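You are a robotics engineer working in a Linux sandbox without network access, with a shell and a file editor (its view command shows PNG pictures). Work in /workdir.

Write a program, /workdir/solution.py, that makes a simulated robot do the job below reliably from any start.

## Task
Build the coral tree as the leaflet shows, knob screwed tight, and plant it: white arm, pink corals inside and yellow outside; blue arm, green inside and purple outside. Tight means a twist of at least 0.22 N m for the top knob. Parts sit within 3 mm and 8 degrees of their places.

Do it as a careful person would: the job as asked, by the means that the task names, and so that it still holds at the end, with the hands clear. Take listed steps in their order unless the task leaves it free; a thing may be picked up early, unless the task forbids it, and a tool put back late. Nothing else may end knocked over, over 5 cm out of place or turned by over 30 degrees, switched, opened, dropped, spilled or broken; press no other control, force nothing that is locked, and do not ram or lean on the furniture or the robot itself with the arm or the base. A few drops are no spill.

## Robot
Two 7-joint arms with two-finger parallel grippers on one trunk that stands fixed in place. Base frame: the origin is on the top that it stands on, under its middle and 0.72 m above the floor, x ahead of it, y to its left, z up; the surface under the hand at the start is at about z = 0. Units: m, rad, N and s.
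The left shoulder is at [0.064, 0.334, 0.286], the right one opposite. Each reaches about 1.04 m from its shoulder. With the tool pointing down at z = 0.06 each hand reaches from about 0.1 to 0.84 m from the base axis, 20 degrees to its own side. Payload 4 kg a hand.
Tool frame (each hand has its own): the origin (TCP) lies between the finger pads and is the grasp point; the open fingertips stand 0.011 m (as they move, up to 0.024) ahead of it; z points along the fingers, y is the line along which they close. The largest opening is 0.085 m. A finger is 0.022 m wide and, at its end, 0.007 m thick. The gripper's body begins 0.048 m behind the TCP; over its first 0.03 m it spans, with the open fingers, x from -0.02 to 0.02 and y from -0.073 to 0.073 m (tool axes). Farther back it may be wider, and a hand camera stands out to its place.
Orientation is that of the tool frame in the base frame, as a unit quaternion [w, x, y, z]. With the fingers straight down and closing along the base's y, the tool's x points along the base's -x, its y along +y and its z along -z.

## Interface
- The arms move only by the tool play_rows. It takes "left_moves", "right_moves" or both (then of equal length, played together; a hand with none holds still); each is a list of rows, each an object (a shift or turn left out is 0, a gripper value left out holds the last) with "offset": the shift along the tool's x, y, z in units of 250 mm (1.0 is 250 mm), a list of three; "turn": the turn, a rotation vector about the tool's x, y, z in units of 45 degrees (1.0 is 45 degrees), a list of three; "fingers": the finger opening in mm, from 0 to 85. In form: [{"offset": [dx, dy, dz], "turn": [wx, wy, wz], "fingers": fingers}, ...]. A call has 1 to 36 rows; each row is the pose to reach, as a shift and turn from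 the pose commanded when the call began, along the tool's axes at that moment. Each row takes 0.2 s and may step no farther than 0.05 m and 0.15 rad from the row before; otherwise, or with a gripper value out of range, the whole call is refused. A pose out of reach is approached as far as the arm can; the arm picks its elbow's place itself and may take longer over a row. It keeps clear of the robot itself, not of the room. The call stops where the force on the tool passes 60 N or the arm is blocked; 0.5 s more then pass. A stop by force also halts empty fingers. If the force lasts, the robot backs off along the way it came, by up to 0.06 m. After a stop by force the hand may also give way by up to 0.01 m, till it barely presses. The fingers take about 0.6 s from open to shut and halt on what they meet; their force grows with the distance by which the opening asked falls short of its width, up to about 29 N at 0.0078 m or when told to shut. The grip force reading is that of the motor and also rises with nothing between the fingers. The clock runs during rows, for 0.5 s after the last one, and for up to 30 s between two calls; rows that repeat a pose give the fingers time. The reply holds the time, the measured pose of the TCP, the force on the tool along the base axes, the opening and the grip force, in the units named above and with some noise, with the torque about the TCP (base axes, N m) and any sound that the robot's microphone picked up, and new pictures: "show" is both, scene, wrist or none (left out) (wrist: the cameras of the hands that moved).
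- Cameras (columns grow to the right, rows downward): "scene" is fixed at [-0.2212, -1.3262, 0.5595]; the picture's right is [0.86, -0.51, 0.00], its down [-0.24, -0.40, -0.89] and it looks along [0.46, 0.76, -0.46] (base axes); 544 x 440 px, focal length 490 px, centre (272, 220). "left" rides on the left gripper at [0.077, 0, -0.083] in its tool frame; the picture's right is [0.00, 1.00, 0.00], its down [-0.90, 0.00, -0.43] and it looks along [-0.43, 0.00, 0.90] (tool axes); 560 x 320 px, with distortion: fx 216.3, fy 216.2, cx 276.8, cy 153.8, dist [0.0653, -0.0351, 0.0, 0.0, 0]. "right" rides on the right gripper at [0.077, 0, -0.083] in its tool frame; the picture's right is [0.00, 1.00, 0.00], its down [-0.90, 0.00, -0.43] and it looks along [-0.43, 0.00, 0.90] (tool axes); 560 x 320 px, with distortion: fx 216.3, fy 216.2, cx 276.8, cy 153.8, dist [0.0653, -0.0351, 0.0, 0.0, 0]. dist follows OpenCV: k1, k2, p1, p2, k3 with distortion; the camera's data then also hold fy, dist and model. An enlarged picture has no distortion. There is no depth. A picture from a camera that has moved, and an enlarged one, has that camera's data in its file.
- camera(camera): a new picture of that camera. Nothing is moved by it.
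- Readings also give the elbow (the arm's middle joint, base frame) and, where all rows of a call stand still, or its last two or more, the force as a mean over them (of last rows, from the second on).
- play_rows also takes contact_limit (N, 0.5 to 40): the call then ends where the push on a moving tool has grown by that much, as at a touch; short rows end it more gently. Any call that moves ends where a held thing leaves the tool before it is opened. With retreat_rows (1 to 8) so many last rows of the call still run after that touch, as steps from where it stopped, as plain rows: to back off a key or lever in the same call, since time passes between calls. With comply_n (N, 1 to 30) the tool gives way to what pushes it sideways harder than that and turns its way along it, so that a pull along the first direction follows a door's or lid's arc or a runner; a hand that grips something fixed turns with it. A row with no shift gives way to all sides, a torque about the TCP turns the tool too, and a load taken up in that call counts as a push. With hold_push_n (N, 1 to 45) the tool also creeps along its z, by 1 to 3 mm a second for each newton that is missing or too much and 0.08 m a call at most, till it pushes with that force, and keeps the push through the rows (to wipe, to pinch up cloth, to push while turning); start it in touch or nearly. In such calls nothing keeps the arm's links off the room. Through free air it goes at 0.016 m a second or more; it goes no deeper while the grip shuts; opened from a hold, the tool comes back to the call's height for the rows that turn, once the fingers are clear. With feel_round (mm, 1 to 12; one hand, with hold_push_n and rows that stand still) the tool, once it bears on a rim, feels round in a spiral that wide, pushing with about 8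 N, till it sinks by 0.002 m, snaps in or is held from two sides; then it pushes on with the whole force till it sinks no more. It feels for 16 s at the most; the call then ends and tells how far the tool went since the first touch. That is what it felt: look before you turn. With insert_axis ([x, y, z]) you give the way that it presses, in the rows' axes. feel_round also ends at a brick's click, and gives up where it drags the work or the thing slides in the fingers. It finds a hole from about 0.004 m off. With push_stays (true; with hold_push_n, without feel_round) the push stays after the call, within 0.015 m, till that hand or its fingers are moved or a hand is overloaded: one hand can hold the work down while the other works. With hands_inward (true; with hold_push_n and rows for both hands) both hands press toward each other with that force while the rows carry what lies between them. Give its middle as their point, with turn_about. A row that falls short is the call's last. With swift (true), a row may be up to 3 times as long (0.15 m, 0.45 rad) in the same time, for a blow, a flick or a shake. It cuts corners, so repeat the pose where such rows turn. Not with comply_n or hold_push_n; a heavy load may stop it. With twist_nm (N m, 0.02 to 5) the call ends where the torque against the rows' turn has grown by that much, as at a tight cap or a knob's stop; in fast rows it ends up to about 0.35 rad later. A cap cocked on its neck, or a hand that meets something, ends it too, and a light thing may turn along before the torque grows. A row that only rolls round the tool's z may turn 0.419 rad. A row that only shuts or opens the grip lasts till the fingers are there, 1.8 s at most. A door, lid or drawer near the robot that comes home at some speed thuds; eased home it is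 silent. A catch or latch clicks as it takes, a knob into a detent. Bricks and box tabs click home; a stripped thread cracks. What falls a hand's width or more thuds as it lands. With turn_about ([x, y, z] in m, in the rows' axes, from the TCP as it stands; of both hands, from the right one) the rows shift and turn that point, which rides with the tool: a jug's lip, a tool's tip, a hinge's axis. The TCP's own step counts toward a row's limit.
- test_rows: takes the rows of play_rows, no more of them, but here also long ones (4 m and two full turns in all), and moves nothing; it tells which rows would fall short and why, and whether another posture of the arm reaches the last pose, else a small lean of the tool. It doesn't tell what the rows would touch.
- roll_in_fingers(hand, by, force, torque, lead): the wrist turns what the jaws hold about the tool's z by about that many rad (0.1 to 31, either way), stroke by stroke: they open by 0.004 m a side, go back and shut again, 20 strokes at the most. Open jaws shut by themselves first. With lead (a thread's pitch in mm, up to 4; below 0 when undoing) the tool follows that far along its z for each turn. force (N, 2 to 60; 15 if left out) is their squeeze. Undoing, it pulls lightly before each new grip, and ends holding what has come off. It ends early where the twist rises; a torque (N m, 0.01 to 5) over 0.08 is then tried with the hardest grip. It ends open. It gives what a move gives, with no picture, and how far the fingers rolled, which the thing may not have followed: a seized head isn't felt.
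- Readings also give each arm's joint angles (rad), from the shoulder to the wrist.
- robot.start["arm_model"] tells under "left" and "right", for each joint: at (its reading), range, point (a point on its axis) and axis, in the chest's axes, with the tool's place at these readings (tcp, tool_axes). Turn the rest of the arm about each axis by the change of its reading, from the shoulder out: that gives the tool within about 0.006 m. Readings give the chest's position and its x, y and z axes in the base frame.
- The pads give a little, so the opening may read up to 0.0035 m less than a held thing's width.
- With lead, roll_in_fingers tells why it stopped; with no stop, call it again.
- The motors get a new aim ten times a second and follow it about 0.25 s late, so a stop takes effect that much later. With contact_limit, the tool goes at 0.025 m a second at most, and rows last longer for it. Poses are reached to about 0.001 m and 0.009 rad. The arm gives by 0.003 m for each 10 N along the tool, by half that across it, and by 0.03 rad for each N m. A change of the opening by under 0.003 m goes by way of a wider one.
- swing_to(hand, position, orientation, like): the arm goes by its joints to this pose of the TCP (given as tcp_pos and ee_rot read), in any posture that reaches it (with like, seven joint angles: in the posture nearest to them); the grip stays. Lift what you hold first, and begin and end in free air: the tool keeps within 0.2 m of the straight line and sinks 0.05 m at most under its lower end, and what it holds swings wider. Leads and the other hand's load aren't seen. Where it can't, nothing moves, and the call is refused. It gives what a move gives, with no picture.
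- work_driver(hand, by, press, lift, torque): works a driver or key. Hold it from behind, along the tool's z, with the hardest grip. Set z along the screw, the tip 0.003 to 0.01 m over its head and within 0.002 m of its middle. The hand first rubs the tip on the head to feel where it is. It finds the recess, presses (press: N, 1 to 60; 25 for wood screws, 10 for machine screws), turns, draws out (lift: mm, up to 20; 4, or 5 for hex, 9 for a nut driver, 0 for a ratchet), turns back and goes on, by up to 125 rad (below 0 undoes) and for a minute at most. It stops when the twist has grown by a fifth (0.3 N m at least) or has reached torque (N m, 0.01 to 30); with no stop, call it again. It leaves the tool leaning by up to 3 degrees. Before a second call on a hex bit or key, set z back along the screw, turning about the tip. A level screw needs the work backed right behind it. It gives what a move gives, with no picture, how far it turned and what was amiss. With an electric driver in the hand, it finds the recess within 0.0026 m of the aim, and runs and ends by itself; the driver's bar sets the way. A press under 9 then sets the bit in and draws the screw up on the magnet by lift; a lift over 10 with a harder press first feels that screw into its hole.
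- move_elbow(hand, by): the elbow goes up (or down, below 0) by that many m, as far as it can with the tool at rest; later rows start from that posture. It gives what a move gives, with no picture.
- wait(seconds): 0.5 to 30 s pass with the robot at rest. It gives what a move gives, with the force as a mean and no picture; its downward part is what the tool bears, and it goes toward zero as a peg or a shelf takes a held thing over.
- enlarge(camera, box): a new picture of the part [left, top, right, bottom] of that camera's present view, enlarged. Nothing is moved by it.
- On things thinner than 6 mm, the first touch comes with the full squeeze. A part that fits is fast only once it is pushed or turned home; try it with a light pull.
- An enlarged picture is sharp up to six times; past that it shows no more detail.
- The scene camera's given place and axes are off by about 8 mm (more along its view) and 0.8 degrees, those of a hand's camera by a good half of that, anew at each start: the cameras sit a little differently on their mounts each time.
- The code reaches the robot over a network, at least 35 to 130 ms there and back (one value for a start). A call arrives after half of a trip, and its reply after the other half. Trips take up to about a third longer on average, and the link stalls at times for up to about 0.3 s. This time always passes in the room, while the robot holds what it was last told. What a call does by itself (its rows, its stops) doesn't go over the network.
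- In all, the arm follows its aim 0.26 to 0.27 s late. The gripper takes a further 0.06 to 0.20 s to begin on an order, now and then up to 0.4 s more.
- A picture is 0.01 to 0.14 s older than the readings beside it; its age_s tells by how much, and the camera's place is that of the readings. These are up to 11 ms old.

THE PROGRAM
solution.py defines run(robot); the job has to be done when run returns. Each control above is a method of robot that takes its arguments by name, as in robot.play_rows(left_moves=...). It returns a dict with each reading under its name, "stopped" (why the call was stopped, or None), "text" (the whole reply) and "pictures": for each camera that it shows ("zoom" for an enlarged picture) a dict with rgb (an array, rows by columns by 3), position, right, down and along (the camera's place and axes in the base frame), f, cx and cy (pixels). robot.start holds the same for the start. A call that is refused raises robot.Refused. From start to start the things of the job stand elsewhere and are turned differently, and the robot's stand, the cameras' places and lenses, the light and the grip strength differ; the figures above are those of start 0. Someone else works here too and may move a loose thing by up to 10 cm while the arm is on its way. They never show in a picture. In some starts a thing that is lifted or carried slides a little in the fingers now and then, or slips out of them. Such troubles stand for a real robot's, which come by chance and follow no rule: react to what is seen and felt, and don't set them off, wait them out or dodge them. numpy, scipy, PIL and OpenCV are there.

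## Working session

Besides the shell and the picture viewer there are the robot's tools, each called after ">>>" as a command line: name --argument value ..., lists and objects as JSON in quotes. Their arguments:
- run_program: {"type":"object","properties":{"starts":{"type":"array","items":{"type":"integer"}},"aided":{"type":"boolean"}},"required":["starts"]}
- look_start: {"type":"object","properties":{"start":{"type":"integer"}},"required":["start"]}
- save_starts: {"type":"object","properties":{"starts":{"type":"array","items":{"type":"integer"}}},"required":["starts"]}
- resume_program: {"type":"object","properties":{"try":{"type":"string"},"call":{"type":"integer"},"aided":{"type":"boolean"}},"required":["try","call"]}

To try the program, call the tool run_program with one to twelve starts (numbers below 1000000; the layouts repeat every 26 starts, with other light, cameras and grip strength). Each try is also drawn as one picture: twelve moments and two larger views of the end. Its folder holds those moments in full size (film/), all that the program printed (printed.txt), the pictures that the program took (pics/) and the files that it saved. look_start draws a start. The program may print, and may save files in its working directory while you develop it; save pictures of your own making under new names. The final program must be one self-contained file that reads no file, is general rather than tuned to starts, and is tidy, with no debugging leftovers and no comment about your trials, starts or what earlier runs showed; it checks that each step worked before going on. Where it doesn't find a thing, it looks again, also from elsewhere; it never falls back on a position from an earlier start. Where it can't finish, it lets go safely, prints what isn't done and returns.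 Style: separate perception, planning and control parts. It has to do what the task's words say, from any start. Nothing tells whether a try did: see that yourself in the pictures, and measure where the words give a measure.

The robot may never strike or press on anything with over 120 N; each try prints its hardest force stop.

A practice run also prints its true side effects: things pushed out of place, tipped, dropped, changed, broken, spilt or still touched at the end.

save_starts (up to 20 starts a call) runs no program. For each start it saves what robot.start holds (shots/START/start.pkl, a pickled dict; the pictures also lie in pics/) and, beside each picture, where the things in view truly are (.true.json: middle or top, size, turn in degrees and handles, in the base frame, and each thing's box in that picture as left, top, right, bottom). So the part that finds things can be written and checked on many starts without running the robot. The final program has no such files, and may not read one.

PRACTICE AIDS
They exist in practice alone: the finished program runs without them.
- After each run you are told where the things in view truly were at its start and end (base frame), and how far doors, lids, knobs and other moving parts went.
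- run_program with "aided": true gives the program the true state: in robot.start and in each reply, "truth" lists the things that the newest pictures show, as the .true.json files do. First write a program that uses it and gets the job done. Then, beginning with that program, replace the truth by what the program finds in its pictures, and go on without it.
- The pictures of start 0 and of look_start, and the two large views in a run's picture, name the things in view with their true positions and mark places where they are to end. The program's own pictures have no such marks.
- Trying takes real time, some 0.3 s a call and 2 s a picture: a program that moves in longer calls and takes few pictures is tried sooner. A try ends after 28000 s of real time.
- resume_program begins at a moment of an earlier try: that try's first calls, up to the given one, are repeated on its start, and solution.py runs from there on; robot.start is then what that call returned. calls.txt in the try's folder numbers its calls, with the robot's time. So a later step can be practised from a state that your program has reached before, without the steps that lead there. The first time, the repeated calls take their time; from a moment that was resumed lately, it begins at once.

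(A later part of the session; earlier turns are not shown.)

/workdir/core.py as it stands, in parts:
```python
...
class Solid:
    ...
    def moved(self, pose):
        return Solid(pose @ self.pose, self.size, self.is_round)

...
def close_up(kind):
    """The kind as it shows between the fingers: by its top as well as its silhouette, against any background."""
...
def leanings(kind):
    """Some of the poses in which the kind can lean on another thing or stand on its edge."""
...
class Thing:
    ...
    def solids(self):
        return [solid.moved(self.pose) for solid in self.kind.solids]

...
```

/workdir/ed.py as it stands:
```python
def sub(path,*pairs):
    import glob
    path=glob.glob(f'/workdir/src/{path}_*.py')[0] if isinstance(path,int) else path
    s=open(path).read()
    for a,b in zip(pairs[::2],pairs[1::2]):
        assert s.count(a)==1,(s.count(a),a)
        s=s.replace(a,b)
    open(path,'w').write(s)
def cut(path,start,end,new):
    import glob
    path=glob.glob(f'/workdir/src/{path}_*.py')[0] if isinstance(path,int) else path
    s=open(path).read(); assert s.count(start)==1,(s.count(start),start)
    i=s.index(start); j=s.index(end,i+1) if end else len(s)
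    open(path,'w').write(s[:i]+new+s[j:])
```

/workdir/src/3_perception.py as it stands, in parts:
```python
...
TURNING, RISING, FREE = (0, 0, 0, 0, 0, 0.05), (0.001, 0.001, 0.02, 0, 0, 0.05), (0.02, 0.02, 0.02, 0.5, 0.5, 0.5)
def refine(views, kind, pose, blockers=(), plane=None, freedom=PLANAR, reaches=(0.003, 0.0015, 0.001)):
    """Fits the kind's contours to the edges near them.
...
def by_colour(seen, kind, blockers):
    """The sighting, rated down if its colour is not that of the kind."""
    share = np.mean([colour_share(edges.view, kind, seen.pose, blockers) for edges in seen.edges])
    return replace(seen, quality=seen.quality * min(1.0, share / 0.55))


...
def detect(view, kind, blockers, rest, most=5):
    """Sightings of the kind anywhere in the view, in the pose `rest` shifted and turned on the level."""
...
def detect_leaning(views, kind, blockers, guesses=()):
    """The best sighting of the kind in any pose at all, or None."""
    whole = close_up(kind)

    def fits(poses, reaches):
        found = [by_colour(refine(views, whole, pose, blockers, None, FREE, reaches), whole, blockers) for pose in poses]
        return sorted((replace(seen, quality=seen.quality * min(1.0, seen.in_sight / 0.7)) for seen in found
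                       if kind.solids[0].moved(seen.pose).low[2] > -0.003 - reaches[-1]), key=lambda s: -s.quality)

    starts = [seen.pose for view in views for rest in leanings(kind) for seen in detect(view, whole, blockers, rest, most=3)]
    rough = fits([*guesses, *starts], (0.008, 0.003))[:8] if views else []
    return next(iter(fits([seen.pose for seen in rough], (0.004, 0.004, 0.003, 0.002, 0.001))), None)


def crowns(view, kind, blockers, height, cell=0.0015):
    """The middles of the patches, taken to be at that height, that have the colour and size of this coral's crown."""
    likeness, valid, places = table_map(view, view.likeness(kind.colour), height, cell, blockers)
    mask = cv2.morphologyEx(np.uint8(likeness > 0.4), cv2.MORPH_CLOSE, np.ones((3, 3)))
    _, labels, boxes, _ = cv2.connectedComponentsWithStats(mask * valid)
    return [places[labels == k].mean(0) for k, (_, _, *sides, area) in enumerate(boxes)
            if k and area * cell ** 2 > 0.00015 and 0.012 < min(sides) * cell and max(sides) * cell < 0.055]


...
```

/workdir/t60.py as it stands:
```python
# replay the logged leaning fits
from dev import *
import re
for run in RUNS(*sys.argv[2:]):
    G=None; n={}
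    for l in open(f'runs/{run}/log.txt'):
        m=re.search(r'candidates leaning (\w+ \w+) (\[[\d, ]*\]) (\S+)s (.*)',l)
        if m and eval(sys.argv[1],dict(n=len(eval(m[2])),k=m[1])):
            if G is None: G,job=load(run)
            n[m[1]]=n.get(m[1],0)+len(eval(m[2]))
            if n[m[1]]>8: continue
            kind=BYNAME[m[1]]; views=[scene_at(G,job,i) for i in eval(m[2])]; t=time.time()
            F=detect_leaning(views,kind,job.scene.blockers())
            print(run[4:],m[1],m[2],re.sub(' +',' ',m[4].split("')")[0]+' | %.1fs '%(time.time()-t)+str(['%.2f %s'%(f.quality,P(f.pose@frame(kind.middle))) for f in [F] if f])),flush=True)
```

```bash
cd /workdir && python - <<'E'
from ed import *
cut(3,'    def fits(poses, reaches):','def crowns(','''    starts = [seen.pose for view in views for rest in leanings(kind) for seen in detect(view, whole, blockers, rest, most=3)]
    fits = [refine(views, whole, pose, blockers, None, FREE, (0.008, 0.004, 0.002, 0.001)) for pose in [*guesses, *starts] if views]
    found = [by_colour(seen, whole, blockers) for seen in fits if kind.solids[0].moved(seen.pose).low[2] > -0.004]
    found = [replace(seen, quality=seen.quality * min(1.0, seen.in_sight / 0.7)) for seen in found]
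    return max(found, key=lambda seen: seen.quality, default=None)


''')
sub(3,'''    whole = close_up(kind)

    starts =''','''    whole = close_up(kind)
    starts =''')
E
python build.py logx.py dropl.py; python t60.py "n>1" 033_start10; cat src/7_job.py
```

```text
start10 ballast weight [39, 40, 41, 42] [(0.63, '[ 430.3 -170.4 15. ] yaw -52.4 lean 10.8 | 33.7s ['0.63 [ 430.3 -170.3 15. ] yaw 127.7 lean 10.8']
start10 white arm [64, 65, 66, 67] [(0.89, '[ 295.9 -485.6 17.9] yaw 36.7 lean 6.0 | 11.2s ['0.89 [ 295.9 -485.6 17.9] yaw 36.7 lean 5.9']
start10 number tag [112, 113, 114, 115] [(0.29, '[236. 12.8 23.1] yaw -35.5 lean 96.4 | 31.3s ['0.48 [237.2 8.3 20.8] yaw 13.3 lean 50.6']
start10 number tag [116, 117, 118, 119] [(0.7, '[237.8 5.3 22.9] yaw 13.4 lean 61.1 | 35.1s ['0.69 [237.9 5.3 22.9] yaw 11.5 lean 61.2']


class Pilot:
    """Brings one arm at a time through free air to where it is needed; the other one waits out of the way."""

    def __init__(self, planner):
        self.planner = planner

    def travel(self, arm, goal):
        for other in self.planner.arms:
            if other is not arm:
                self.park(other)
        arm.is_parked = False
        self.follow_route(arm, goal)

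    def park(self, arm):
        if not arm.is_parked:
            self.follow_route(arm, self.planner.parking_pose(arm))
            arm.is_parked = True

    def follow_route(self, arm, goal):
        for floor in (0.25, 0.4) if self.planner.scene.lost() else (0.0, 0.2, 0.3, 0.4):
            route = self.planner.route(arm, goal, floor)
            if route is None:
                break
            up, postures, down = route
            for pose in up[1:]:
                arm.go(pose)
            if all(arm.swing_in_stages(arm.joints, posture) for posture in postures):
                for pose in down[1:]:
                    arm.go(pose)
                return
        raise Mishap("there is no clear way for the arm")


# ======================================================================================
# The job
# ======================================================================================

OTHERS = (WEIGHT, LONG_COLLAR, SHORT_COLLAR)
SLANT = 42 * DEGREE     # of a view that is to show heights, or what lies under the tree


class Lookout:
    """Takes the cameras to where they can tell the scene what it lacks."""

    def __init__(self, planner, pilot):
        self.planner, self.pilot, self.scene, self.arms = planner, pilot, planner.scene, planner.arms

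    def look_at(self, arm, point, away, radius, facing=None, slant=0.0):
        """A view from above of what lies within that radius of the point."""
        pose, _ = self.planner.viewpoint(arm, point, away, facing, slant)
        if pose is None:
            raise Mishap("there is no place to look from")
        self.pilot.travel(arm, pose)
        if arm.camera.gains is None:
            arm.photograph().balance()
        return arm.photograph(point + ring(radius, 0))

    def glance(self, point, away, radius, facing=None, slant=0.0):
        """Like look_at with the handier arm; gives a list, which is empty if no camera can get there."""
        costs = {arm: self.planner.viewpoint(arm, point, away, facing, slant)[1] + 2 * arm.price for arm in self.arms}
        for arm in sorted(costs, key=costs.get):
            if costs[arm] < math.inf:
                with suppress(Mishap):
                    self.calibrate(arm)
                    return [self.look_at(arm, point, away, radius, facing, slant)]
        return []

    def inspect(self, point, radius, slant=0.0):
        """Close views, if it can be done with the hand turned both ways, so that errors cancel."""
        for away in (0.25, 0.45):
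            for view in self.glance(point, away, radius, None, slant):
                return [view] + self.glance(point, away, radius, heading(view.tool), slant)
        return []

    def calibrate(self, arm):
        """Calibrates the arm's camera, if that is still to be done, on the things that the other one has measured."""
        if arm.camera.is_calibrated:
            return
        near, far = sorted((thing.middle for thing in self.scene.things if thing.kind in (STAND, TRAY)),
                           key=lambda point: abs(point - arm.kinematics.shoulder)[1])
        shots = ((near, 0.26, 0.13, np.pi / 2), (near, 0.45, 0.3, np.pi), (near, 0.26, 0.13, -np.pi / 2),
                 ((near + far) / 2, 0.42, 0.3, 0), (far, 0.36, 0.16, None))
        views = [self.look_at(arm, point, away, radius, facing) for point, away, radius, facing in shots
                 if self.planner.viewpoint(arm, point, away, facing)[0] is not None]
        arm.camera.is_calibrated = self.scene.calibrate(views, is_first=False)

    def find_stand(self, arm):
        """Looks along the table till the stand shows plainly. Gives the wide views of its surroundings."""
        for y in (-0.3, 0.1, -0.7, 0.4):
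            views = [self.look_at(arm, np.array([0.26, y, 0]), 0.48, 0.35, 0)]
            glimpse = self.scene.plainest(views, STAND)
            if glimpse and glimpse.quality > 0.42:
                views += [self.look_at(arm, glimpse.pose[:3, 3] + aside * Y, 0.47, 0.26, np.pi) for aside in (-0.28, 0, 0.28)]
                seen = self.scene.plainest(views, STAND)
                if seen.quality > 0.56:
                    self.scene.things.append(Thing(STAND, seen.pose))
                    return views
        raise Mishap("the stand is not to be seen")

    def survey(self):
        """Finds the leaflet and all things of the kit, and calibrates the cameras while the parts lie open."""
        scene, arm = self.scene, self.arms[0]
        for each in self.arms:
            each.move(shift(z=UNKNOWN_HEIGHT + 0.08 - each.pose[2, 3]) @ each.pose)
        views = self.find_stand(arm)
        stand = scene.all(STAND)[0]
        scene.calibrate(views)
        scene.note_leaflet(views)
        scene.fence()
        views += [self.look_at(arm, stand.middle + 0.08 * Z, 0.23, 0.115, facing) for facing in (np.pi / 2, -np.pi / 2)]
        scene.calibrate(views)
        scene.note_leaflet(views[:-2])
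        scene.discover(views[:-2], LANDMARKS)
        arm.camera.is_calibrated = scene.calibrate(views)
        scene.fence()
        scene.discover(views, OTHERS)
        for kind in LANDMARKS + OTHERS:
            while kind in scene.missing():
                scene.things.append(Thing(kind, self.hunt(kind, stand.middle, views)))
                scene.fence()
        views += self.review(scene.all(TRAY)[0])
        self.find_lost()
        scene.read_tray(views)
        with suppress(Mishap):
            self.calibrate(self.arms[1])

    def sweep(self, around):
        """Wide views, one after the other, from around the point outward over the table and under the tree."""
        ys = np.arange(-0.5, 0.6, 0.25) + self.scene.all(STAND)[0].middle[1]
        places = [(np.array([x, y, 0]), facing, 0.0) for y in ys for x, facing in ((0.12, 0), (0.38, np.pi))]
        places += [(around * (1, 1, 0), None, 0.0)] + [(around * (1, 1, 0), facing, SLANT) for facing in (1.5, -1.5)]
        places += [(apply(thing.pose, x * X) * (1, 1, 0), None, SLANT)
                   for kind in ARMS for thing in self.scene.all(kind, "fitted") for x in (-0.12, 0.12)]
        for point, *how in sorted(places, key=lambda place: np.linalg.norm(place[0] - around) + 0.2 * place[2]):
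            yield self.glance(point, 0.45, 0.24, *how)

    def hunt(self, kind, around, views=(), is_anywhere=False):
        """The pose of a thing of this kind: looks in those views, around the point, and then all over the table."""
        scene, may_lean = self.scene, is_anywhere and kind not in (STAND, TRAY) + CORALS
        tried, wide = [], []
        for views in itertools.chain([views], self.sweep(around)):
            wide += views
            for seen in scene.candidates(views, kind, is_anywhere)[:2]:
                middle = apply(seen.pose, kind.middle)
                if seen.quality > 0.3 and all(np.linalg.norm(middle - other) > 0.02 for other in tried):
                    tried.append(middle)
                    close = self.inspect(middle + Z * kind.corners[:, 2].max() / 2, kind.radius + 0.05)
                    for again in scene.candidates(close, kind, is_anywhere)[:1]:
                        if again.quality > (0.42 if seen.quality > 0.55 else 0.55):
                            leaning = may_lean and scene.touches(kind, again.pose) and self.study(kind, again.pose)
                            is_raised = leaning and top_of(kind, leaning.pose) > top_of(kind, again.pose) + 0.005
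                            return leaning.pose if is_raised else again.pose
        for view in wide if may_lean else ():
            hint = detect_leaning([view], kind, scene.blockers())
            leaning = hint and hint.quality > 0.45 and self.study(kind, hint.pose)
            if leaning:
                return leaning.pose
        raise Mishap(f"the {kind.name} is not to be found")

    def study(self, kind, pose):
        """A sighting from all sides of a part that may lean on something at about this pose, or None."""
        views = [view for slant in (0.0, SLANT) for view in self.inspect(apply(pose, kind.middle), kind.radius + 0.05, slant)]
        seen = detect_leaning(views, kind, self.scene.blockers(), [pose])
        return seen if seen and seen.quality > 0.5 else None

    def trace(self, thing):
        """The pose of a lost thing. A part that was last above its seat has most likely slid down to it."""
        kind = thing.kind
        if self.scene.covers(thing.middle):
            return thing.pose
        for base, place, _ in self.scene.seats(kind):
            seat = base.pose @ place
            *aside, above = (thing.pose - seat)[:3, 3]
            if math.hypot(*aside) < 0.01 and not kind.peg:
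                views = self.inspect(thing.middle - Z * above / 2, max(above, kind.radius) + 0.04, SLANT)
                seen = views and self.scene.sight_above(views, kind, seat, max(above, 0.001))
                if seen and seen.quality > 0.5:
                    return seen.pose
        return self.hunt(kind, thing.middle, is_anywhere=True)

    def find_lost(self):
        for thing in sorted(self.scene.lost(), key=lambda thing: -thing.middle[2]):     # what fell may cover others
            self.scene.settle(thing, self.trace(thing))

    def review(self, thing):
        """Looks from above whether the thing and those round it are where they should be. Gives the views."""
        top = np.r_[thing.root.middle[:2], max(solid.high[2] for solid in thing.root.solids)]
        views = self.inspect(top, 0.13)
        self.scene.review(views)
        return views


class Job:
    def __init__(self, robot):
        self.arms = [Arm(robot, side) for side in ("right", "left")]
        self.scene = Scene(TRUNK + [arm.kinematics.column for arm in self.arms])
        self.planner = Planner(self.scene, self.arms)
        self.pilot = Pilot(self.planner)
        self.lookout = Lookout(self.planner, self.pilot)
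        self.is_tight = False

    def fetch(self, plan):
        """Takes the thing and lifts it."""
        arm, thing, grip, scene = plan.arm, plan.thing, plan.grip, self.scene
        self.lookout.calibrate(arm)
        arm.set_fingers(plan.pick.opening)
        self.pilot.travel(arm, plan.pick.hover)
        views = [arm.photograph()]
        is_there = not scene.lacks(views, thing) if thing.kind.peg else scene.update(views, thing)
        pick = is_there and self.planner.adjusted_pick(plan)
        if not pick:
            raise Mishap(f"the {thing.kind.name} is not where it was")
        if pick.opening != plan.pick.opening:
            arm.set_fingers(pick.opening)
        arm.go(pick.hover)
        try:
            if arm.move(pick.grasp, CAREFUL, contact_limit=5):
                raise Mishap(f"the hand met something on its way to the {thing.kind.name}")
            if not (thing.kind.peg or scene.is_at_hand(arm.photograph(), thing)):
                raise Mishap(f"the {thing.kind.name} is not between the fingers")
            arm.set_fingers(0.0)
            if not grip.least_width < arm.opening < grip.width + 0.0035:
                raise Mishap(f"the fingers did not close on the {thing.kind.name}")
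        except Mishap:
            arm.set_fingers(pick.opening)
            arm.move(pick.hover, 0.1)
            raise
        in_hand = inverse(arm.pose) @ thing.pose
        arm.load, arm.grip, arm.in_hand = thing, grip, in_hand if grip.is_rough else between_pads(thing.kind, in_hand)
        thing.state, thing.base = "held", None
        arm.go(shift(z=0.02) @ pick.grasp, 0.05)
        arm.go(pick.hover)

    def check_aim(self, arm, seat):
        """Looks from above the seat at the load and the seat. Gives whether the seat is where it should be."""
        kind, view = arm.load.kind, arm.photograph()
        if kind in ARMS:
            seen = locate_held(view, kind, arm.in_hand)
            if seen.quality < 0.4:
                raise Mishap(f"the {kind.name} has shifted in the fingers")
            arm.in_hand = inverse(view.tool) @ seen.pose
        if seat.base is None:
            return True
        if kind.peg:
            return self.scene.update_by_hole(view, seat.base, seat.place)
        off = self.scene.follow(view, seat.base)
        if off is not None:
            arm.bias[:3] -= off * min(1.0, np.linalg.norm(off) / 0.0015)    # a small shift is mostly noise
        return off is not None

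    def deliver(self, arm, seat, turned):
        """Brings the arm's load into the seat and lets go of it there."""
        thing = arm.load

        def goal():
            return seat.pose @ turned @ inverse(arm.in_hand)

        for is_last in (seat.base is None, True):
            self.pilot.travel(arm, above_seat(goal(), seat))
            if self.check_aim(arm, seat) or is_last:
                arm.go(above_seat(goal(), seat))
                is_in, has_felt = arm.insert(goal(), seat.depth)
                if is_in:
                    break
                arm.rise(above_seat(goal(), seat)[2, 3] - arm.pose[2, 3])
            if is_last:
                raise Mishap(f"the {thing.kind.name} does not go into its place")
            self.lookout.review(seat.base)
            self.lookout.find_lost()
        thing.pose, thing.base, arm.load = seat.pose @ turned, seat.base, None
        thing.state = "loose" if seat.base is None or seat.base.kind is TRAY else "fitted"
        opening = arm.opening + RELEASE
        if thing.kind is KNOB and seat.base:
            self.is_tight = arm.screw_tight(1.5 * TIGHT)
        arm.set_fingers(opening)
        if thing.kind in ARMS and thing.is_toppled:
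            arm.move(arm.pose @ shift(0, 0.03, -0.035), CAREFUL, contact_limit=5)      # tips it off its edge
        arm.rise(max(seat.depth + 0.035, 0.08))
        if seat.base and has_felt:
            self.lookout.review(seat.base)
        if arm.grip.is_rough or thing.is_toppled or not thing.stands:
            thing.lose()

    def set_aside(self, arm):
        """Puts down whatever the arm holds, at a free place if that can be done."""
        for seat in self.planner.free_places(arm.load, {}) if arm.load else ():
            turned = self.planner.put(arm, seat)
            if turned is not None:
                with suppress(Mishap):
                    self.deliver(arm, seat, turned)
                break
        if arm.load:
            with suppress(Mishap):
                arm.put_down()

    def attempt(self, step):
        """Makes one transfer toward the step. After a mishap it frees the hand and looks how things stand."""
        self.lookout.find_lost()
        if step not in self.planner.open_steps():
            return
        plan = self.planner.plan(step)
        if not plan:
            for thing in self.scene.all(step.kind, "loose"):
                thing.lose()
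            raise Mishap(f"no hand can bring the {step.kind.name} to its place")
        touched = [plan.thing]
        try:
            self.fetch(plan)
            touched.insert(0, plan.seat.base)
            self.deliver(plan.arm, plan.seat, plan.turned)
        except Mishap:
            self.planner.failed.append(plan)
            self.set_aside(plan.arm)
            for thing in touched:
                if thing and thing.stands:
                    self.lookout.review(thing)
            raise

    def carry_out(self, step):
        """Does one step of the leaflet."""
        troubles = []
        for _ in range(12):
            try:
                self.attempt(step)
            except Mishap as mishap:
                troubles.append(str(mishap))
                if troubles.count(str(mishap)) > 4:
                    raise
                print(f"Trying again, as {mishap}.")
            if step not in self.planner.open_steps():
                return
        raise Mishap(f"the {step.kind.name} did not reach its place in many attempts")

    def build(self):
        self.lookout.survey()
        stand, tray = self.scene.all(STAND) + self.scene.all(TRAY)
        for _ in range(3):
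            for step in self.planner.open_steps():
                self.carry_out(step)
                if step.kind is KNOB:
                    self.lookout.review(stand)
                    self.lookout.review(tray)
            self.lookout.review(stand)
            if not self.planner.open_steps():
                break

    def finish(self):
        """Takes the hands clear and tells what is left undone."""
        for arm in self.arms:
            with suppress(Mishap, arm.robot.Refused):
                self.set_aside(arm)
                self.pilot.park(arm)
        left = [step.kind.name for step in self.planner.open_steps()] + ["tightening the knob"] * (not self.is_tight)
        print("Not done: " + ", ".join(left) + "." if left else "The coral tree is built, tight and planted.")


def run(robot):
    job = Job(robot)
    try:
        job.build()
    except Exception as reason:
        print(f"Giving up, as {reason}.")
    job.finish()
```

```bash
cd /workdir && cat src/5_planning.py
```

```text
# ======================================================================================
# Planning
# ======================================================================================

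AMPLE = 0.015       # more clearance than this counts for nothing
RELEASE = 0.012     # the fingers open by this much to let go
EASY = 3.5          # a plan that costs less than this is taken without a look at roundabout ones
TILTS = (0, 12, -12, 22, -22, 30, -30, 38, -38, 48, -48, -53, 62, 70, 90, -90)
OFFSETS = (0, 0.03, -0.03, 0.045, -0.045, 0.065, -0.065)        # of a grip from the middle of a long part
UPWARD = np.vstack([Z, ring(0.6, 0.8, corners=8), ring(0.98, 0.2, corners=8)])


@dataclass(eq=False)
class Grip:
    tool: np.ndarray        # in the frame of the thing
    width: float
    cost: float
    is_rough: bool = False  # then the thing may turn as the fingers close

    @property
    def least_width(self):
        return 0.006 if self.is_rough else self.width - 0.0035


@dataclass(eq=False)
class Seat:
    """Where a thing is to go: it fits there in that many turns about z, and sinks by `depth` on the way."""
    place: np.ndarray       # in the frame of the base, if there is one
    turns: int
    depth: float = 0.0
    base: Thing = None
    rest: np.ndarray = field(default_factory=lambda: np.eye(4))

    @property
    def pose(self):
        return self.base.pose @ self.place if self.base else self.place

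    @property
    def ways(self):
        return [turn(Z * 2 * np.pi * k / self.turns) @ self.rest for k in range(self.turns)]


@dataclass(eq=False)
class Pick:
    grasp: np.ndarray
    hover: np.ndarray
    opening: float
    cost: float


@dataclass(eq=False)
class Transfer:
    arm: "Arm"
    thing: Thing
    grip: Grip
    pick: Pick
    seat: Seat
    turned: np.ndarray      # the thing's pose in the frame of the seat
    cost: float             # with that of the transfers that have to follow

    @property
    def outcome(self):
        return {self.thing: self.seat.pose @ self.turned}


@lru_cache(None)
def grips(kind):
    """The ways to hold the kind's body between the pads, best first."""
    found = []
    for yaw in np.arange(0, 360, 15 if kind.is_round else 90):
        length, width = kind.size[:2] if yaw % 180 == 0 else kind.size[1::-1]
        if width > 0.065:
            continue
        pad = np.array(list(itertools.product(np.linspace(-0.011, 0.011, 23), [0], np.linspace(-0.036, 0, 37))))
        for tilt in TILTS:
            axes = pointing_down(0, tilt * DEGREE)
            points = apply(axes, pad + Z * fingertip(width))
            height = kind.grip_floor - points[:, 2].min()
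            middle = points[points[:, 2] + height < kind.size[2], 0].mean()
            if abs(tilt) > 45:      # fit for a thing on its side: the fingertips stay clear of what it lies on
                middle -= math.copysign(max(0, (np.sign(tilt) * (middle - points[:, 0])).max() + 0.0025 - length / 2), tilt)
            for offset in OFFSETS if kind in ARMS else (0,):
                cost = min(abs(tilt) / (60 if kind.size[2] > 0.03 else 32), 2) ** 2 + (5 * offset / length) ** 2
                cost += 0.3 * (kind.peg and tilt > 0)       # the coral then hides its hole from the camera
                found.append(Grip(turn(Z * yaw * DEGREE) @ shift(offset - middle, 0, height) @ axes, width, cost))
    return sorted(found, key=lambda grip: grip.cost)


def rough_grips(thing):
    """Grips in any turn, square or askew. They serve only to get a thing out of a tight place."""
    points = apply(thing.pose, thing.kind.corners)
    tilts, yaws = np.array([0, 25, -25, 45, -45, 60]) * DEGREE, heading(thing.pose) + np.arange(0, 360, 15) * DEGREE
    holds = list(itertools.product(OFFSETS, (0.025, 0.003))) if thing.kind in ARMS else [(0, 0.025)]
    found = []
    for tilt, yaw, (offset, deepest) in itertools.product(tilts, yaws, holds):
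        middle = points.mean(0) + offset * thing.pose[:3, 0]
        tool = frame(middle) @ pointing_down(yaw, tilt)
        across = (points - middle) @ tool[:3, 1]
        depth = min(middle[2] - thing.solids[0].low[2] - 0.003, deepest)
        past_middle = (depth - 0.011 * abs(math.sin(tilt))) / math.cos(tilt)
        tool = tool @ shift(0, (across.min() + across.max()) / 2, past_middle - fingertip(thing.kind.size[1]))
        if np.ptp(across) < 0.072:
            found.append(Grip(inverse(thing.pose) @ tool, np.ptp(across), 6 + 2 * tilt ** 2 + 10 * abs(offset), True))
    return sorted(found, key=lambda grip: grip.cost)


def grips_from_above(thing, may_be_rough):
    """Those grips that have the fingers point downward and close about on the level, best first."""
    most = 0.2 if thing.kind.is_round else 0.5
    exact = [grip for grip in grips(thing.kind)
             if thing.pose[2] @ grip.tool[:, 2] < -0.25 and abs(thing.pose[2] @ grip.tool[:, 1]) < most]
    return exact + (rough_grips(thing) if may_be_rough else [])


def sphere_cloud(solids, margin):
    return np.vstack([solid.spheres() for solid in solids]) + (0, 0, 0, margin)


@lru_cache(None)
def hand_spheres(millimetres):
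    return [sphere_cloud(solids, margin)
            for solids, margin in zip(hand_shape(millimetres / 1000), (0.0005, 0.003, 0.007))]


@lru_cache(None)
def load_spheres(kind):
    return sphere_cloud(kind.solids, 0.0)


class Room:
    """Solids to keep clear of. As much as `leeway` of the usual margins may be used up."""

    def __init__(self, solids, leeway):
        self.planes = np.array([solid.planes for solid in solids]).reshape(-1, 10, 4)
        self.low = np.array([solid.low for solid in solids]).reshape(-1, 3)
        self.high = np.array([solid.high for solid in solids]).reshape(-1, 3)
        self.leeway = leeway

    def slack(self, spheres, pose=np.eye(4), margin=0.0):
        """The least gap, beyond the margin, between these spheres and the solids."""
        centres = apply(pose, spheres[:, :3]).astype(np.float32)
        reach = spheres[:, 3].max() + margin + AMPLE
        near = self.planes[((self.low < centres.max(0) + reach) & (self.high > centres.min(0) - reach)).all(1)]
        if not len(near):
            return AMPLE
        return min(AMPLE, ((near[..., :3] @ centres.T + near[..., 3:]).max(1) - spheres[:, 3]).min() - margin + self.leeway)

    def hand_cost(self, poses, opening, margin=0.0):
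        """A cost that rises as the hand comes near anything on its way through the poses; endless if it touches."""
        fingers, *others = hand_spheres(round(opening * 1000))
        least = AMPLE
        for pose in poses:
            least = min([least] + [self.slack(spheres, pose, margin) for spheres in others])
            if least < 0 or self.slack(fingers, pose, margin) < 0:
                return math.inf
        return (1 - least / AMPLE) ** 2

    def lift_cost(self, thing, away):
        """A cost that rises as the thing would graze others when it is lifted in that direction."""
        least = min(self.slack(load_spheres(thing.kind), frame(by * away) @ thing.pose) for by in np.linspace(0.02, 0.08, 5))
        return math.inf if least < -0.006 else max(1.5 - least / 0.001, 0.0)

    def load_passes(self, kind, poses, margin):
        return all(self.slack(load_spheres(kind), pose, margin) >= 0 for pose in poses)

    def links_pass(self, kinematics, joints):
        elbow, wrist, tool = kinematics.forward(joints)
        centres = np.vstack([np.linspace(elbow, wrist, 9), np.linspace(wrist, apply(tool, -0.19 * Z), 4)])
        return self.slack(np.insert(centres, 3, 0.06, axis=1)) >= 0


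def reach_cost(kinematics, poses):
    """The worst strain on the joints on the way through the poses."""
    worst, joints = 0.0, None
    for pose in poses:
        before, joints = joints, kinematics.solve(pose, joints)
        worst = max(worst, kinematics.strain(joints))
        if worst == math.inf:
            break
        if before is not None and abs(joints - before).max() > 0.3:
            worst = math.inf if abs(joints - before).max() > 2 else max(worst, 2.0)
    return worst


def way_cost(arm, room, poses, opening):
    """The cost of a straight way that leads from free air in to the work."""
    cost = reach_cost(arm.kinematics, poses)
    if cost < math.inf:
        cost += room.hand_cost(poses[::-1], opening)
    if cost < math.inf and room.links_pass(arm.kinematics, arm.kinematics.solve(poses[-1])):
        return cost
    return math.inf


def bends(poses):
    """The first and the last of these evenly spaced poses, and those at which their way bends."""
    return [pose for k, pose in enumerate(poses)
            if k in (0, len(poses) - 1) or not np.allclose(poses[k - 1] + poses[k + 1], 2 * pose)]


def stages(kinematics, first, last):
    """Postures that divide a swing. The robot would take a way of its own for one that strays or sinks far."""
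    way = np.array([kinematics.forward(joints)[2][:3, 3] for joints in np.linspace(first, last, 9)])
    stray = np.linalg.norm(way - np.linspace(way[0], way[-1], 9), axis=1).max()
    if stray < 0.15 and way[:, 2].min() > way[[0, -1], 2].min() - 0.03:
        return [np.array(last)]
    middle = np.add(first, last) / 2
    return stages(kinematics, first, middle) + stages(kinematics, middle, last)


def joint_travel(a, b):
    return float(abs(a - b) @ (0.1, 0.1, 0.0, 0.1, 0.05, 0.05, 0.05))


def at_rest(kind, pose):
    """The pose in which a toppled thing is left on the table: an arm is tipped flat, the others lie on their side."""
    if kind in ARMS:
        return on_table(*pose[:2, 3], heading(pose))
    return on_table(*pose[:2, 3], math.atan2(pose[1, 2], pose[0, 2]), kind.size[0] / 2) @ turn(Y * np.pi / 2)


def above_seat(pose, seat):
    return shift(z=max(seat.depth + 0.035, 0.06)) @ pose


class Planner:
    def __init__(self, scene, arms):
        self.scene, self.arms = scene, arms
        self.failed = []        # transfers that went wrong; grips like theirs are shunned
        self.leeway = 0.0       # raised for a transfer that cannot be made with the usual margins

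    def room(self, arm, without=()):
        """What this arm has to keep clear of while the other one is parked. The columns have the widest margin."""
        solids = self.scene.obstacles(without) + [each.kinematics.column.grown(-2 * self.leeway) for each in self.arms]
        for other in self.arms:
            if other is not arm:
                pose = self.parking_pose(other)
                solids += other.kinematics.links(other.kinematics.solve(pose)) + [cylinder(0.2, -0.18, 0.02).moved(pose)]
        return Room(solids, self.leeway)

    @staticmethod
    def parking_pose(arm):
        x, y, _ = arm.kinematics.shoulder
        return on_table(x, y, math.copysign(65 * DEGREE, y)) @ shift(0.28, 0, 0.45) @ pointing_down(np.pi)

    def pick(self, arm, room, thing, grip):
        """The best way in to take the thing with this grip, or None."""
        grasp = thing.pose @ grip.tool
        if arm.kinematics.strain(arm.kinematics.solve(grasp)) == math.inf:
            return None
        ways = [(Z, 0.0)] + [(-grasp[:3, 2], 0.5)] * bool(grasp[2, 2] > -0.97 and not thing.base)
        ways = sorted(((away, price + room.lift_cost(thing, away)) for away, price in ways), key=lambda way: way[1])
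        for (away, way_price), (gap, gap_price) in itertools.product(ways, ((0.011, 0.0), (0.007, 0.3), (0.004, 1.0))):
            if way_price == math.inf:
                break
            hover, opening = frame(0.08 * away) @ grasp, min(grip.width + 2 * gap, WIDE_OPEN)
            cost = way_cost(arm, room, straight(hover, grasp), opening)
            if cost < math.inf:
                cost += room.hand_cost([grasp], grip.width) + min(room.hand_cost([shift(z=0.06) @ hover], opening), 1.5)
            if cost < math.inf:
                cost += sum(max(0, 2.5 - 4 * angle(grasp, plan.pick.grasp @ turn(Z * by))) for by in (0, np.pi)
                            for plan in self.failed if plan.thing is thing and distance(grasp, plan.pick.grasp) < 0.02)
                return Pick(grasp, hover, opening, cost + way_price + gap_price)
        return None

    def adjusted_pick(self, plan):
        """The plan's pick for the thing as a close look has shown it, which allows for smaller margins; or None."""
        self.leeway += 0.001
        return self.pick(plan.arm, self.room(plan.arm, [plan.thing]), plan.thing, plan.grip)

    def can_pick(self, thing):
        rooms = {arm: self.room(arm, [thing]) for arm in self.arms}
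        choice = grips_from_above(thing, may_be_rough=True)
        return any(self.pick(arm, rooms[arm], thing, grip) for grip in choice for arm in self.arms)

    def put_cost(self, arm, room, tool, grip, seat):
        if arm.kinematics.strain(arm.kinematics.solve(tool)) == math.inf:
            return math.inf
        return way_cost(arm, room, straight(above_seat(tool, seat), tool), grip.width + RELEASE)

    def put(self, arm, seat):
        """The best turn in which the thing that the arm holds can be put into the seat, or None."""
        room, grip = self.room(arm), Grip(inverse(arm.in_hand), arm.opening, 0.0)
        best, limit = None, math.inf
        for turned in seat.ways:
            tool = seat.pose @ turned @ grip.tool
            cost = self.put_cost(arm, room, tool, grip, seat)
            if cost < limit:
                cost += 2 * joint_travel(arm.joints, arm.kinematics.solve(tool))
            if cost < limit:
                best, limit = turned, cost
        return best

    def transfer(self, thing, seat, limit=math.inf):
        """The best way to bring the thing to the seat with one grip, or None if none costs less than the limit."""
        stays_as_it_lies = seat.base is None and thing.is_toppled == (slope(seat.rest) > LEVEL)
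        best, choice = None, grips_from_above(thing, may_be_rough=stays_as_it_lies)
        for arm in sorted(self.arms, key=lambda a: a.price):
            room, known = self.room(arm, [thing]), {}
            for grip in choice:
                if arm.price + grip.cost >= limit:
                    break
                if thing.kind is KNOB and seat.base and grip.tool[2, 2] > -0.999:
                    continue
                puts = []
                for turned in seat.ways:
                    tool = seat.pose @ turned @ grip.tool
                    key = (tool + 2).round(4).tobytes()
                    if key not in known:
                        known[key] = self.put_cost(arm, room, tool, grip, seat), arm.kinematics.solve(tool)
                    if arm.price + grip.cost + known[key][0] < limit:
                        puts.append((turned, *known[key]))
                pick = puts and self.pick(arm, room, thing, grip)
                if not pick:
                    continue
                at_pick = arm.kinematics.solve(pick.hover)
                for turned, put_cost, at_put in puts:
                    cost = (arm.price + grip.cost + pick.cost + put_cost
                            + joint_travel(arm.joints, at_pick) + joint_travel(at_pick, at_put))
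                    if cost < limit:
                        best, limit = Transfer(arm, thing, grip, pick, seat, turned, cost), cost
        return best

    def via_free_place(self, thing, then, limit, later=None):
        """The best transfer of the thing to a free place, given the plan that `then(limit)` makes afterwards.

        `later` tells where other things will be by that time.
        """
        best, later = None, later or {}
        for stop in self.free_places(thing, later)[:14] if self.can_pick(thing) else ():
            first = self.transfer(thing, stop, limit - 0.5)
            if first:
                with self.scene.supposing({**later, **first.outcome}):
                    second = then(limit - 0.5 - first.cost)
                if second:
                    first.cost += second.cost + 0.5
                    best, limit = first, first.cost - 0.3
        return best

    def relay(self, thing, seat, limit=math.inf, later=None):
        """The first of two transfers that bring the thing to the seat, or None."""
        return self.via_free_place(thing, lambda rest: self.transfer(thing, seat, rest), limit, later)

    def make_way(self, thing, seat, limit=math.inf):
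        """A transfer of another part that stands in the way, or None."""
        def then(rest):
            return self.transfer(thing, seat, rest) or (rest == math.inf and self.relay(thing, seat))

        def nearness(other):
            return min(distance(other.pose, thing.pose), distance(other.pose, seat.pose))

        parts = [other for other in self.scene.standing([thing]) if other.state == "loose" and other.kind not in (STAND, TRAY)]
        for other in sorted(parts, key=nearness)[:4]:
            with self.scene.supposing({other: shift(z=-1)}):
                helps = then(limit - 1)
            plan = helps and self.via_free_place(other, then, limit)
            if plan:
                return plan
        return None

    def bring_out(self, thing, seat, later):
        """A transfer that lays a toppled thing on a free place, turned so that a hand can stand it up; or None."""
        stops = self.free_places(thing, later)[:14] if thing.is_toppled and self.can_pick(thing) else []
        upright = [stop for stop in stops if slope(stop.rest) < LEVEL]
        for stop in (replace(stop, turns=1, rest=way) for stop in stops if stop not in upright for way in stop.ways[::3]):
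            plan = self.transfer(thing, stop)
            with self.scene.supposing({**later, thing: at_rest(thing.kind, stop.pose @ stop.rest)}):
                if plan and any(self.transfer(thing, goal) for goal in [seat] + upright[:3]):
                    return plan
        return None

    def next_transfer(self, things, seat):
        """The first transfer of the best way to get one of the things to the seat, or None."""
        best = None
        for way in (self.transfer, self.relay, self.make_way):
            for thing in things:
                best = way(thing, seat, best.cost if best else math.inf) or best
            if best and best.cost < EASY:
                break
        return best

    def seat(self, step):
        base = self.scene.all(step.base)[0]
        return Seat(step.seat, step.kind.fits or 24, step.depth, base)

    def open_steps(self):
        """The steps that are still to be done, in their order."""
        return [step for step in STEPS if all(distance(thing.pose, self.seat(step).pose) > 0.02
                                              for thing in self.scene.all(step.kind, "fitted"))]

    def plan(self, step):
        """The next transfer toward getting this step done, or None."""
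        for leeway in (0.0, 0.003):
            self.leeway = leeway
            plan = step.kind is WHITE_ARM and self.forestall([each for each in self.open_steps() if each.base is STAND])
            plan = plan or self.next_transfer(self.scene.all(step.kind, "loose"), self.seat(step))
            if plan:
                return plan
        return next(filter(None, self.last_resorts(step)), None)

    def last_resorts(self, step):
        """Transfers that may open a way for the step: its part is brought out, or other corals are planted first."""
        for thing in self.scene.all(step.kind, "loose"):
            yield self.bring_out(thing, self.seat(step), {})
        self.leeway = 0.0
        for other in self.open_steps() if step.kind.peg else ():
            for thing in self.scene.all(other.kind, "loose"):
                yield self.transfer(thing, self.seat(other))

    def forestall(self, steps):
        """A transfer that takes a part out of where the tree will close in on it during these steps, or None."""
        later = {}
        for step in steps:
            seat = self.seat(step)
            thing = next(thing for thing in self.scene.all(step.kind, "loose") if thing not in later)
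            if any(solid.gap(thing.middle) < 0.15 for other in later for solid in Thing(other.kind, later[other]).solids):
                with self.scene.supposing(later):
                    plan = self.transfer(thing, seat, EASY) or self.next_transfer([thing], seat)
                early = (not plan or plan.cost > EASY) and self.relay(thing, seat, plan.cost - 0.5 if plan else math.inf, later)
                early = early or (not plan and self.bring_out(thing, seat, later))
                if early:
                    return early
            later[thing] = seat.pose
        return None

    def free_places(self, thing, later):
        """Seats for a short stop, those with most room and in easy reach first."""
        tray, kind = self.scene.all(TRAY)[0], thing.kind
        holes = [Seat(hole, 24, kind.peg, tray) for hole in self.scene.free_holes(tray, thing) if kind.peg]
        as_it_lies = turn(-Z * heading(thing.pose)) @ frame(-thing.middle * (1, 1, 0) - Z * thing.solids[0].low[2]) @ thing.pose
        ways_up = [np.eye(4)] * (not kind.peg) + [as_it_lies] * thing.is_toppled
        half, yaws, turns = (kind.radius - 0.02, np.arange(0, 180, 15) * DEGREE, 2) if kind in ARMS else (0.0, [0.0], 24)
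        ys = np.arange(self.scene.span[0] + 0.06, self.scene.span[1] - 0.1, 0.02)
        places = np.array([on_table(*place) for place in itertools.product(np.arange(0.1, 0.5, 0.02), ys, yaws)])
        middles = places[:, :3, 3]
        spines = np.array([middles + by * places[:, :3, 0] for by in np.unique(np.linspace(-half, half, 13))])
        solids = self.scene.obstacles([thing])[1:] + self.scene.fixtures
        solids += [solid for other in later for solid in Thing(other.kind, later[other]).solids]
        room = np.min([solid.gap(spines + Z * max(solid.low[2], 0)).min(0) for solid in solids], axis=0) + half - kind.radius
        out = np.min([np.linalg.norm((middles - arm.kinematics.shoulder)[:, :2], axis=1) for arm in self.arms], axis=0)
        merit = np.minimum(room, 0.05) + 0.5 * np.minimum(out, 0.3) - 0.03 * np.linalg.norm(middles - thing.middle, axis=1)
        chosen = []
        for k in np.argsort(-merit):
            if room[k] > 0.012 and all(np.linalg.norm(middles[k] - middles[other]) > 0.06 for other in chosen):
                chosen.append(k)
        return holes + [Seat(places[k], turns, rest=rest) for k in chosen for rest in ways_up]

    @staticmethod
    def passage_cost(arm, room, poses, margin=0.0):
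        """The cost of taking the hand, as it is and with its load, through these poses."""
        if arm.load and not room.load_passes(arm.load.kind, [pose @ arm.in_hand for pose in poses], margin):
            return math.inf
        return room.hand_cost(poses, arm.opening, margin)

    def climbs(self, arm, room, pose, posture, floor):
        """Ways up from this pose to open air above the floor, each as its poses and the posture at its top."""
        def cost(way):
            after = frame(0.04 * way) @ rungs[-1]
            joints = arm.kinematics.solve(after, postures[-1])
            if joints is None or not room.links_pass(arm.kinematics, joints):
                return math.inf
            return (arm.kinematics.strain(joints) + 1.5 * (1 - way[2])
                    + min(self.passage_cost(arm, room, straight(rungs[-1], after)[1:]), 5)
                    + self.passage_cost(arm, room, straight(rungs[-1], after)[1:], -0.003)
                    + min(self.passage_cost(arm, room, [after], 0.015), 1))

        rungs, postures = [pose], [posture]
        while rungs[-1][2, 3] < 0.44 and len(rungs) < 14:
            way = Z if cost(Z) < 0.3 else min(UPWARD, key=cost)
            if cost(way) == math.inf:
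                break
            rungs.append(frame(0.04 * way) @ rungs[-1])
            postures.append(arm.kinematics.solve(rungs[-1], postures[-1]))
        return [(rungs[:k + 1], postures[k]) for k, rung in enumerate(rungs)
                if posture is not None and (rung[2, 3] > floor or rung is rungs[-1])]

    def route(self, arm, goal, floor=0.0):
        """The lowest clear way to the goal, or None: poses to climb, postures to swing and poses to sink through."""
        room, kinematics = self.room(arm), arm.kinematics

        @lru_cache(None)
        def is_clear(first, last):
            postures = np.linspace(first, last, 3 + int(abs(np.subtract(last, first)).max() / 0.06))[1:-1]
            return (self.passage_cost(arm, room, [kinematics.forward(joints)[2] for joints in postures], 0.018) < math.inf
                    and all(room.links_pass(kinematics, joints) for joints in postures[::2]))

        ends = [self.climbs(arm, room, *end, floor) for end in ((arm.pose, arm.joints), (goal, kinematics.solve(goal)))]
        pairs = sorted(itertools.product(*ends), key=lambda pair: sum(len(poses) for poses, _ in pair))
        aloft = kinematics.solve(shift(0.38, kinematics.shoulder[1], 0.45) @ pointing_down(np.pi))
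        for rolls, ((up, first), (down, last)) in itertools.product(("on the way", "first", "last", "aloft"), pairs):
            at = {"first": first, "last": last, "aloft": aloft}.get(rolls)
            between = [] if at is None else [(*at[:6], first[6]), (*at[:6], last[6])]
            postures = list(dict.fromkeys([tuple(first), *between, tuple(last)]))
            swings = list(zip(postures, postures[1:]))
            if all(is_clear(*swing) for swing in swings):
                return bends(up), [stage for swing in swings for stage in stages(kinematics, *swing)], bends(down)[::-1]
        return None

    def viewpoint(self, arm, point, away, facing=None, slant=0.0):
        """A pose from which the camera looks down on the point from that far, and its cost; or (None, inf).

        `facing` is the hand's preferred turn about the vertical, `slant` that of the line of sight from it.
        """
        room, solids = self.room(arm), self.scene.blockers()
        solids = [solid for solid in solids if solid.gap(point) > 0.01] + [a.kinematics.column for a in self.arms]
        sights = np.vstack([Z] + [ring(math.sin(a * DEGREE), math.cos(a * DEGREE), corners=8) for a in (14, 28, 42)])
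        options = []
        for yaw, tilt in itertools.product(range(0, 360, 30), (25, 5)):
            axes = pointing_down(yaw * DEGREE, tilt * DEGREE)
            askew = 0 if facing is None else 1 - math.cos(yaw * DEGREE - facing)
            for sight in sights:
                pose = frame(point + away * sight) @ axes @ frame(-CAMERA_MOUNT[:3, 3])
                x, y, z = apply(inverse(pose @ CAMERA_MOUNT), point)
                joints = arm.kinematics.solve(pose)
                strain = arm.kinematics.strain(joints)
                if strain < math.inf and abs(x) < 0.75 * z and -0.45 * z < y < 0.3 * z:
                    cost = 3 * (math.acos(sight[2]) - slant) ** 2 + 2 * (y / z) ** 2 + joint_travel(arm.joints, joints)
                    options.append((cost + strain + askew, pose, joints))
        for cost, pose, joints in sorted(options, key=lambda option: option[0]):
            eye = apply(pose, CAMERA_MOUNT[:3, 3])
            if (self.passage_cost(arm, room, [pose], 0.025) < math.inf and room.links_pass(arm.kinematics, joints)
                    and not hidden(eye, point[None], solids, 0.008)[0]):
                return pose, cost
        return None, math.inf
```

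>>> run_program --starts '[3,17,0]' --aided true

```text
start 3: the program ran to its end; ended at 709 s after 256 calls; force stops 0; side effects: none; picture: runs/034_start3/film.png
truly, at the start (base frame, m): ballast weight middle [0.108, 0.061, 0.008], turned -117.0 degrees; ballast weight middle [0.415, 0.061, 0.008], turned -117.0 degrees; long collar middle [0.146, -0.329, 0.025], turned -69.0 degrees; white arm middle [0.312, -0.529, 0.006], turned 11.0 degrees; long collar middle [0.131, -0.197, 0.025], turned -87.0 degrees; blue arm middle [0.321, -0.422, 0.006], turned 0.0 degrees; short collar middle [0.341, -0.318, 0.013], turned -67.0 degrees; number tag middle [0.403, -0.213, 0.004], turned -81.0 degrees; pink coral middle [0.287, 0.199, 0.033], turned -103.0 degrees; pink coral middle [0.405, 0.229, 0.033], turned -53.0 degrees; yellow coral middle [0.457, 0.216, 0.041], turned -103.0 degrees; yellow coral middle [0.339, 0.186, 0.041], turned -53.0 degrees; green coral middle [0.299, 0.254, 0.029], turned -103.0 degrees; green coral middle [0.392, 0.174, 0.029], turned -53.0 degrees; purple coral middle [0.352, 0.241, 0.037], turned -103.0 degrees; purple coral middle [0.445, 0.162, 0.037], turned -53.0 degrees
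truly, at the end (base frame, m): ballast weight middle [0.29, -0.192, 0.02], turned 90.0 degrees; ballast weight middle [0.216, 0.03, 0.008], turned 1.0 degrees; long collar middle [0.146, -0.329, 0.025], turned -69.0 degrees; white arm middle [0.312, -0.529, 0.006], turned 11.0 degrees; long collar middle [0.131, -0.197, 0.025], turned -87.0 degrees; blue arm middle [0.321, -0.422, 0.006], turned 0.0 degrees; short collar middle [0.341, -0.318, 0.013], turned -67.0 degrees; number tag middle [0.403, -0.213, 0.004], turned -81.0 degrees; pink coral middle [0.287, 0.199, 0.033], turned -103.0 degrees; pink coral middle [0.405, 0.229, 0.033], turned -53.0 degrees; yellow coral middle [0.457, 0.216, 0.041], turned -103.0 degrees; yellow coral middle [0.339, 0.186, 0.041], turned -53.0 degrees; green coral middle [0.299, 0.254, 0.029], turned -103.0 degrees; green coral middle [0.392, 0.174, 0.029], turned -53.0 degrees; purple coral middle [0.352, 0.241, 0.037], turned -103.0 degrees; purple coral middle [0.445, 0.162, 0.037], turned -53.0 degrees
Trying again, as the ballast weight has slipped out of the fingers.
Trying again, as no hand can bring the ballast weight to its place.
Trying again, as no hand can bring the ballast weight to its place.
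Trying again, as no hand can bring the ballast weight to its place.
Trying again, as no hand can bring the ballast weight to its place.
Giving up, as no hand can bring the ballast weight to its place.
Not done: ballast weight, long collar, white arm, long collar, blue arm, short collar, number tag, top knob, pink coral, pink coral, yellow coral, yellow coral, green coral, green coral, purple coral, purple coral, tightening the knob.
sim 709 s, real 653 s, 256 calls, 54 pictures

start 17: the program ran to its end; ended at 1350 s after 577 calls; force stops 0; side effects: none; picture: runs/034_start17/film.png
truly, at the start (base frame, m): ballast weight middle [0.206, -0.301, 0.008], turned -110.0 degrees; ballast weight middle [0.388, -0.292, 0.008], turned -122.0 degrees; long collar middle [0.051, -0.606, 0.025], turned -63.0 degrees; white arm middle [0.372, -0.923, 0.006], turned 3.0 degrees; long collar middle [0.125, -0.718, 0.025], turned -75.0 degrees; blue arm middle [0.23, -0.82, 0.006], turned -9.0 degrees; short collar middle [0.398, -0.661, 0.013], turned -112.0 degrees; number tag middle [0.392, -0.725, 0.004], turned -85.0 degrees; pink coral middle [0.223, -0.193, 0.033], turned -83.0 degrees; pink coral middle [0.323, -0.124, 0.033], turned -33.0 degrees; yellow coral middle [0.376, -0.117, 0.041], turned -83.0 degrees; yellow coral middle [0.276, -0.187, 0.041], turned -33.0 degrees; green coral middle [0.215, -0.138, 0.029], turned -83.0 degrees; green coral middle [0.33, -0.179, 0.029], turned -33.0 degrees; purple coral middle [0.269, -0.131, 0.037], turned -83.0 degrees; purple coral middle [0.384, -0.173, 0.037], turned -33.0 degrees
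truly, at the end (base frame, m): ballast weight middle [0.29, -0.448, 0.02], turned -90.0 degrees; ballast weight middle [0.29, -0.592, 0.02], turned -89.0 degrees; long collar middle [0.29, -0.52, 0.099], turned 0.0 degrees; white arm middle [0.29, -0.52, 0.068], turned 90.0 degrees; long collar middle [0.29, -0.52, 0.037], turned -90.0 degrees; blue arm middle [0.29, -0.52, 0.13], turned 0.0 degrees; short collar middle [0.29, -0.52, 0.149], turned -90.0 degrees; number tag middle [0.291, -0.527, 0.169], turned -117.0 degrees; pink coral middle [0.223, -0.193, 0.033], turned -83.0 degrees; pink coral middle [0.323, -0.124, 0.033], turned -33.0 degrees; yellow coral middle [0.376, -0.117, 0.041], turned -83.0 degrees; yellow coral middle [0.276, -0.187, 0.041], turned -33.0 degrees; green coral middle [0.215, -0.138, 0.029], turned -83.0 degrees; green coral middle [0.33, -0.179, 0.029], turned -33.0 degrees; purple coral middle [0.269, -0.131, 0.037], turned -83.0 degrees; purple coral middle [0.384, -0.173, 0.037], turned -33.0 degrees
Trying again, as the ballast weight has slipped out of the fingers.
Trying again, as the ballast weight is not between the fingers.
Trying again, as the white arm has slipped out of the fingers.
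Trying again, as the blue arm has slipped out of the fingers.
Trying again, as the number tag has slipped out of the fingers.
Giving up, as enough.
Not done: top knob, pink coral, pink coral, yellow coral, yellow coral, green coral, green coral, purple coral, purple coral, tightening the knob.
sim 1350 s, real 1223 s, 576 calls, 99 pictures

start 0: the program ran to its end; ended at 1184 s after 538 calls; force stops 0; side effects: none; picture: runs/034_start0/film.png
truly, at the start (base frame, m): ballast weight middle [0.162, -0.366, 0.008], turned -104.0 degrees; ballast weight middle [0.395, -0.311, 0.008], turned -84.0 degrees; long collar middle [0.105, -0.747, 0.025], turned -65.0 degrees; white arm middle [0.248, -0.917, 0.006], turned -6.0 degrees; long collar middle [0.161, -0.674, 0.025], turned -97.0 degrees; blue arm middle [0.273, -0.825, 0.006], turned 1.0 degrees; short collar middle [0.298, -0.75, 0.013], turned -85.0 degrees; number tag middle [0.337, -0.678, 0.004], turned -88.0 degrees; pink coral middle [0.186, -0.188, 0.033], turned -103.0 degrees; pink coral middle [0.304, -0.158, 0.033], turned -53.0 degrees; yellow coral middle [0.356, -0.171, 0.041], turned -103.0 degrees; yellow coral middle [0.238, -0.2, 0.041], turned -53.0 degrees; green coral middle [0.199, -0.133, 0.029], turned -103.0 degrees; green coral middle [0.291, -0.213, 0.029], turned -53.0 degrees; purple coral middle [0.251, -0.146, 0.037], turned -103.0 degrees; purple coral middle [0.343, -0.225, 0.037], turned -53.0 degrees
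truly, at the end (base frame, m): ballast weight middle [0.29, -0.448, 0.02], turned -90.0 degrees; ballast weight middle [0.291, -0.592, 0.02], turned -90.0 degrees; long collar middle [0.291, -0.52, 0.037], turned 0.0 degrees; white arm middle [0.291, -0.52, 0.068], turned -90.0 degrees; long collar middle [0.29, -0.52, 0.099], turned -90.0 degrees; blue arm middle [0.291, -0.52, 0.13], turned 0.0 degrees; short collar middle [0.29, -0.52, 0.149], turned -90.0 degrees; number tag middle [0.291, -0.52, 0.165], turned -90.0 degrees; pink coral middle [0.186, -0.188, 0.033], turned -103.0 degrees; pink coral middle [0.304, -0.158, 0.033], turned -53.0 degrees; yellow coral middle [0.356, -0.171, 0.041], turned -103.0 degrees; yellow coral middle [0.238, -0.2, 0.041], turned -53.0 degrees; green coral middle [0.199, -0.133, 0.029], turned -103.0 degrees; green coral middle [0.291, -0.213, 0.029], turned -53.0 degrees; purple coral middle [0.251, -0.146, 0.037], turned -103.0 degrees; purple coral middle [0.343, -0.225, 0.037], turned -53.0 degrees
Trying again, as the ballast weight has slipped out of the fingers.
Trying again, as the white arm has slipped out of the fingers.
Trying again, as the blue arm has slipped out of the fingers.
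Trying again, as the number tag has slipped out of the fingers.
Giving up, as enough.
Not done: top knob, pink coral, pink coral, yellow coral, yellow coral, green coral, green coral, purple coral, purple coral, tightening the knob.
sim 1184 s, real 1162 s, 538 calls, 86 pictures
```

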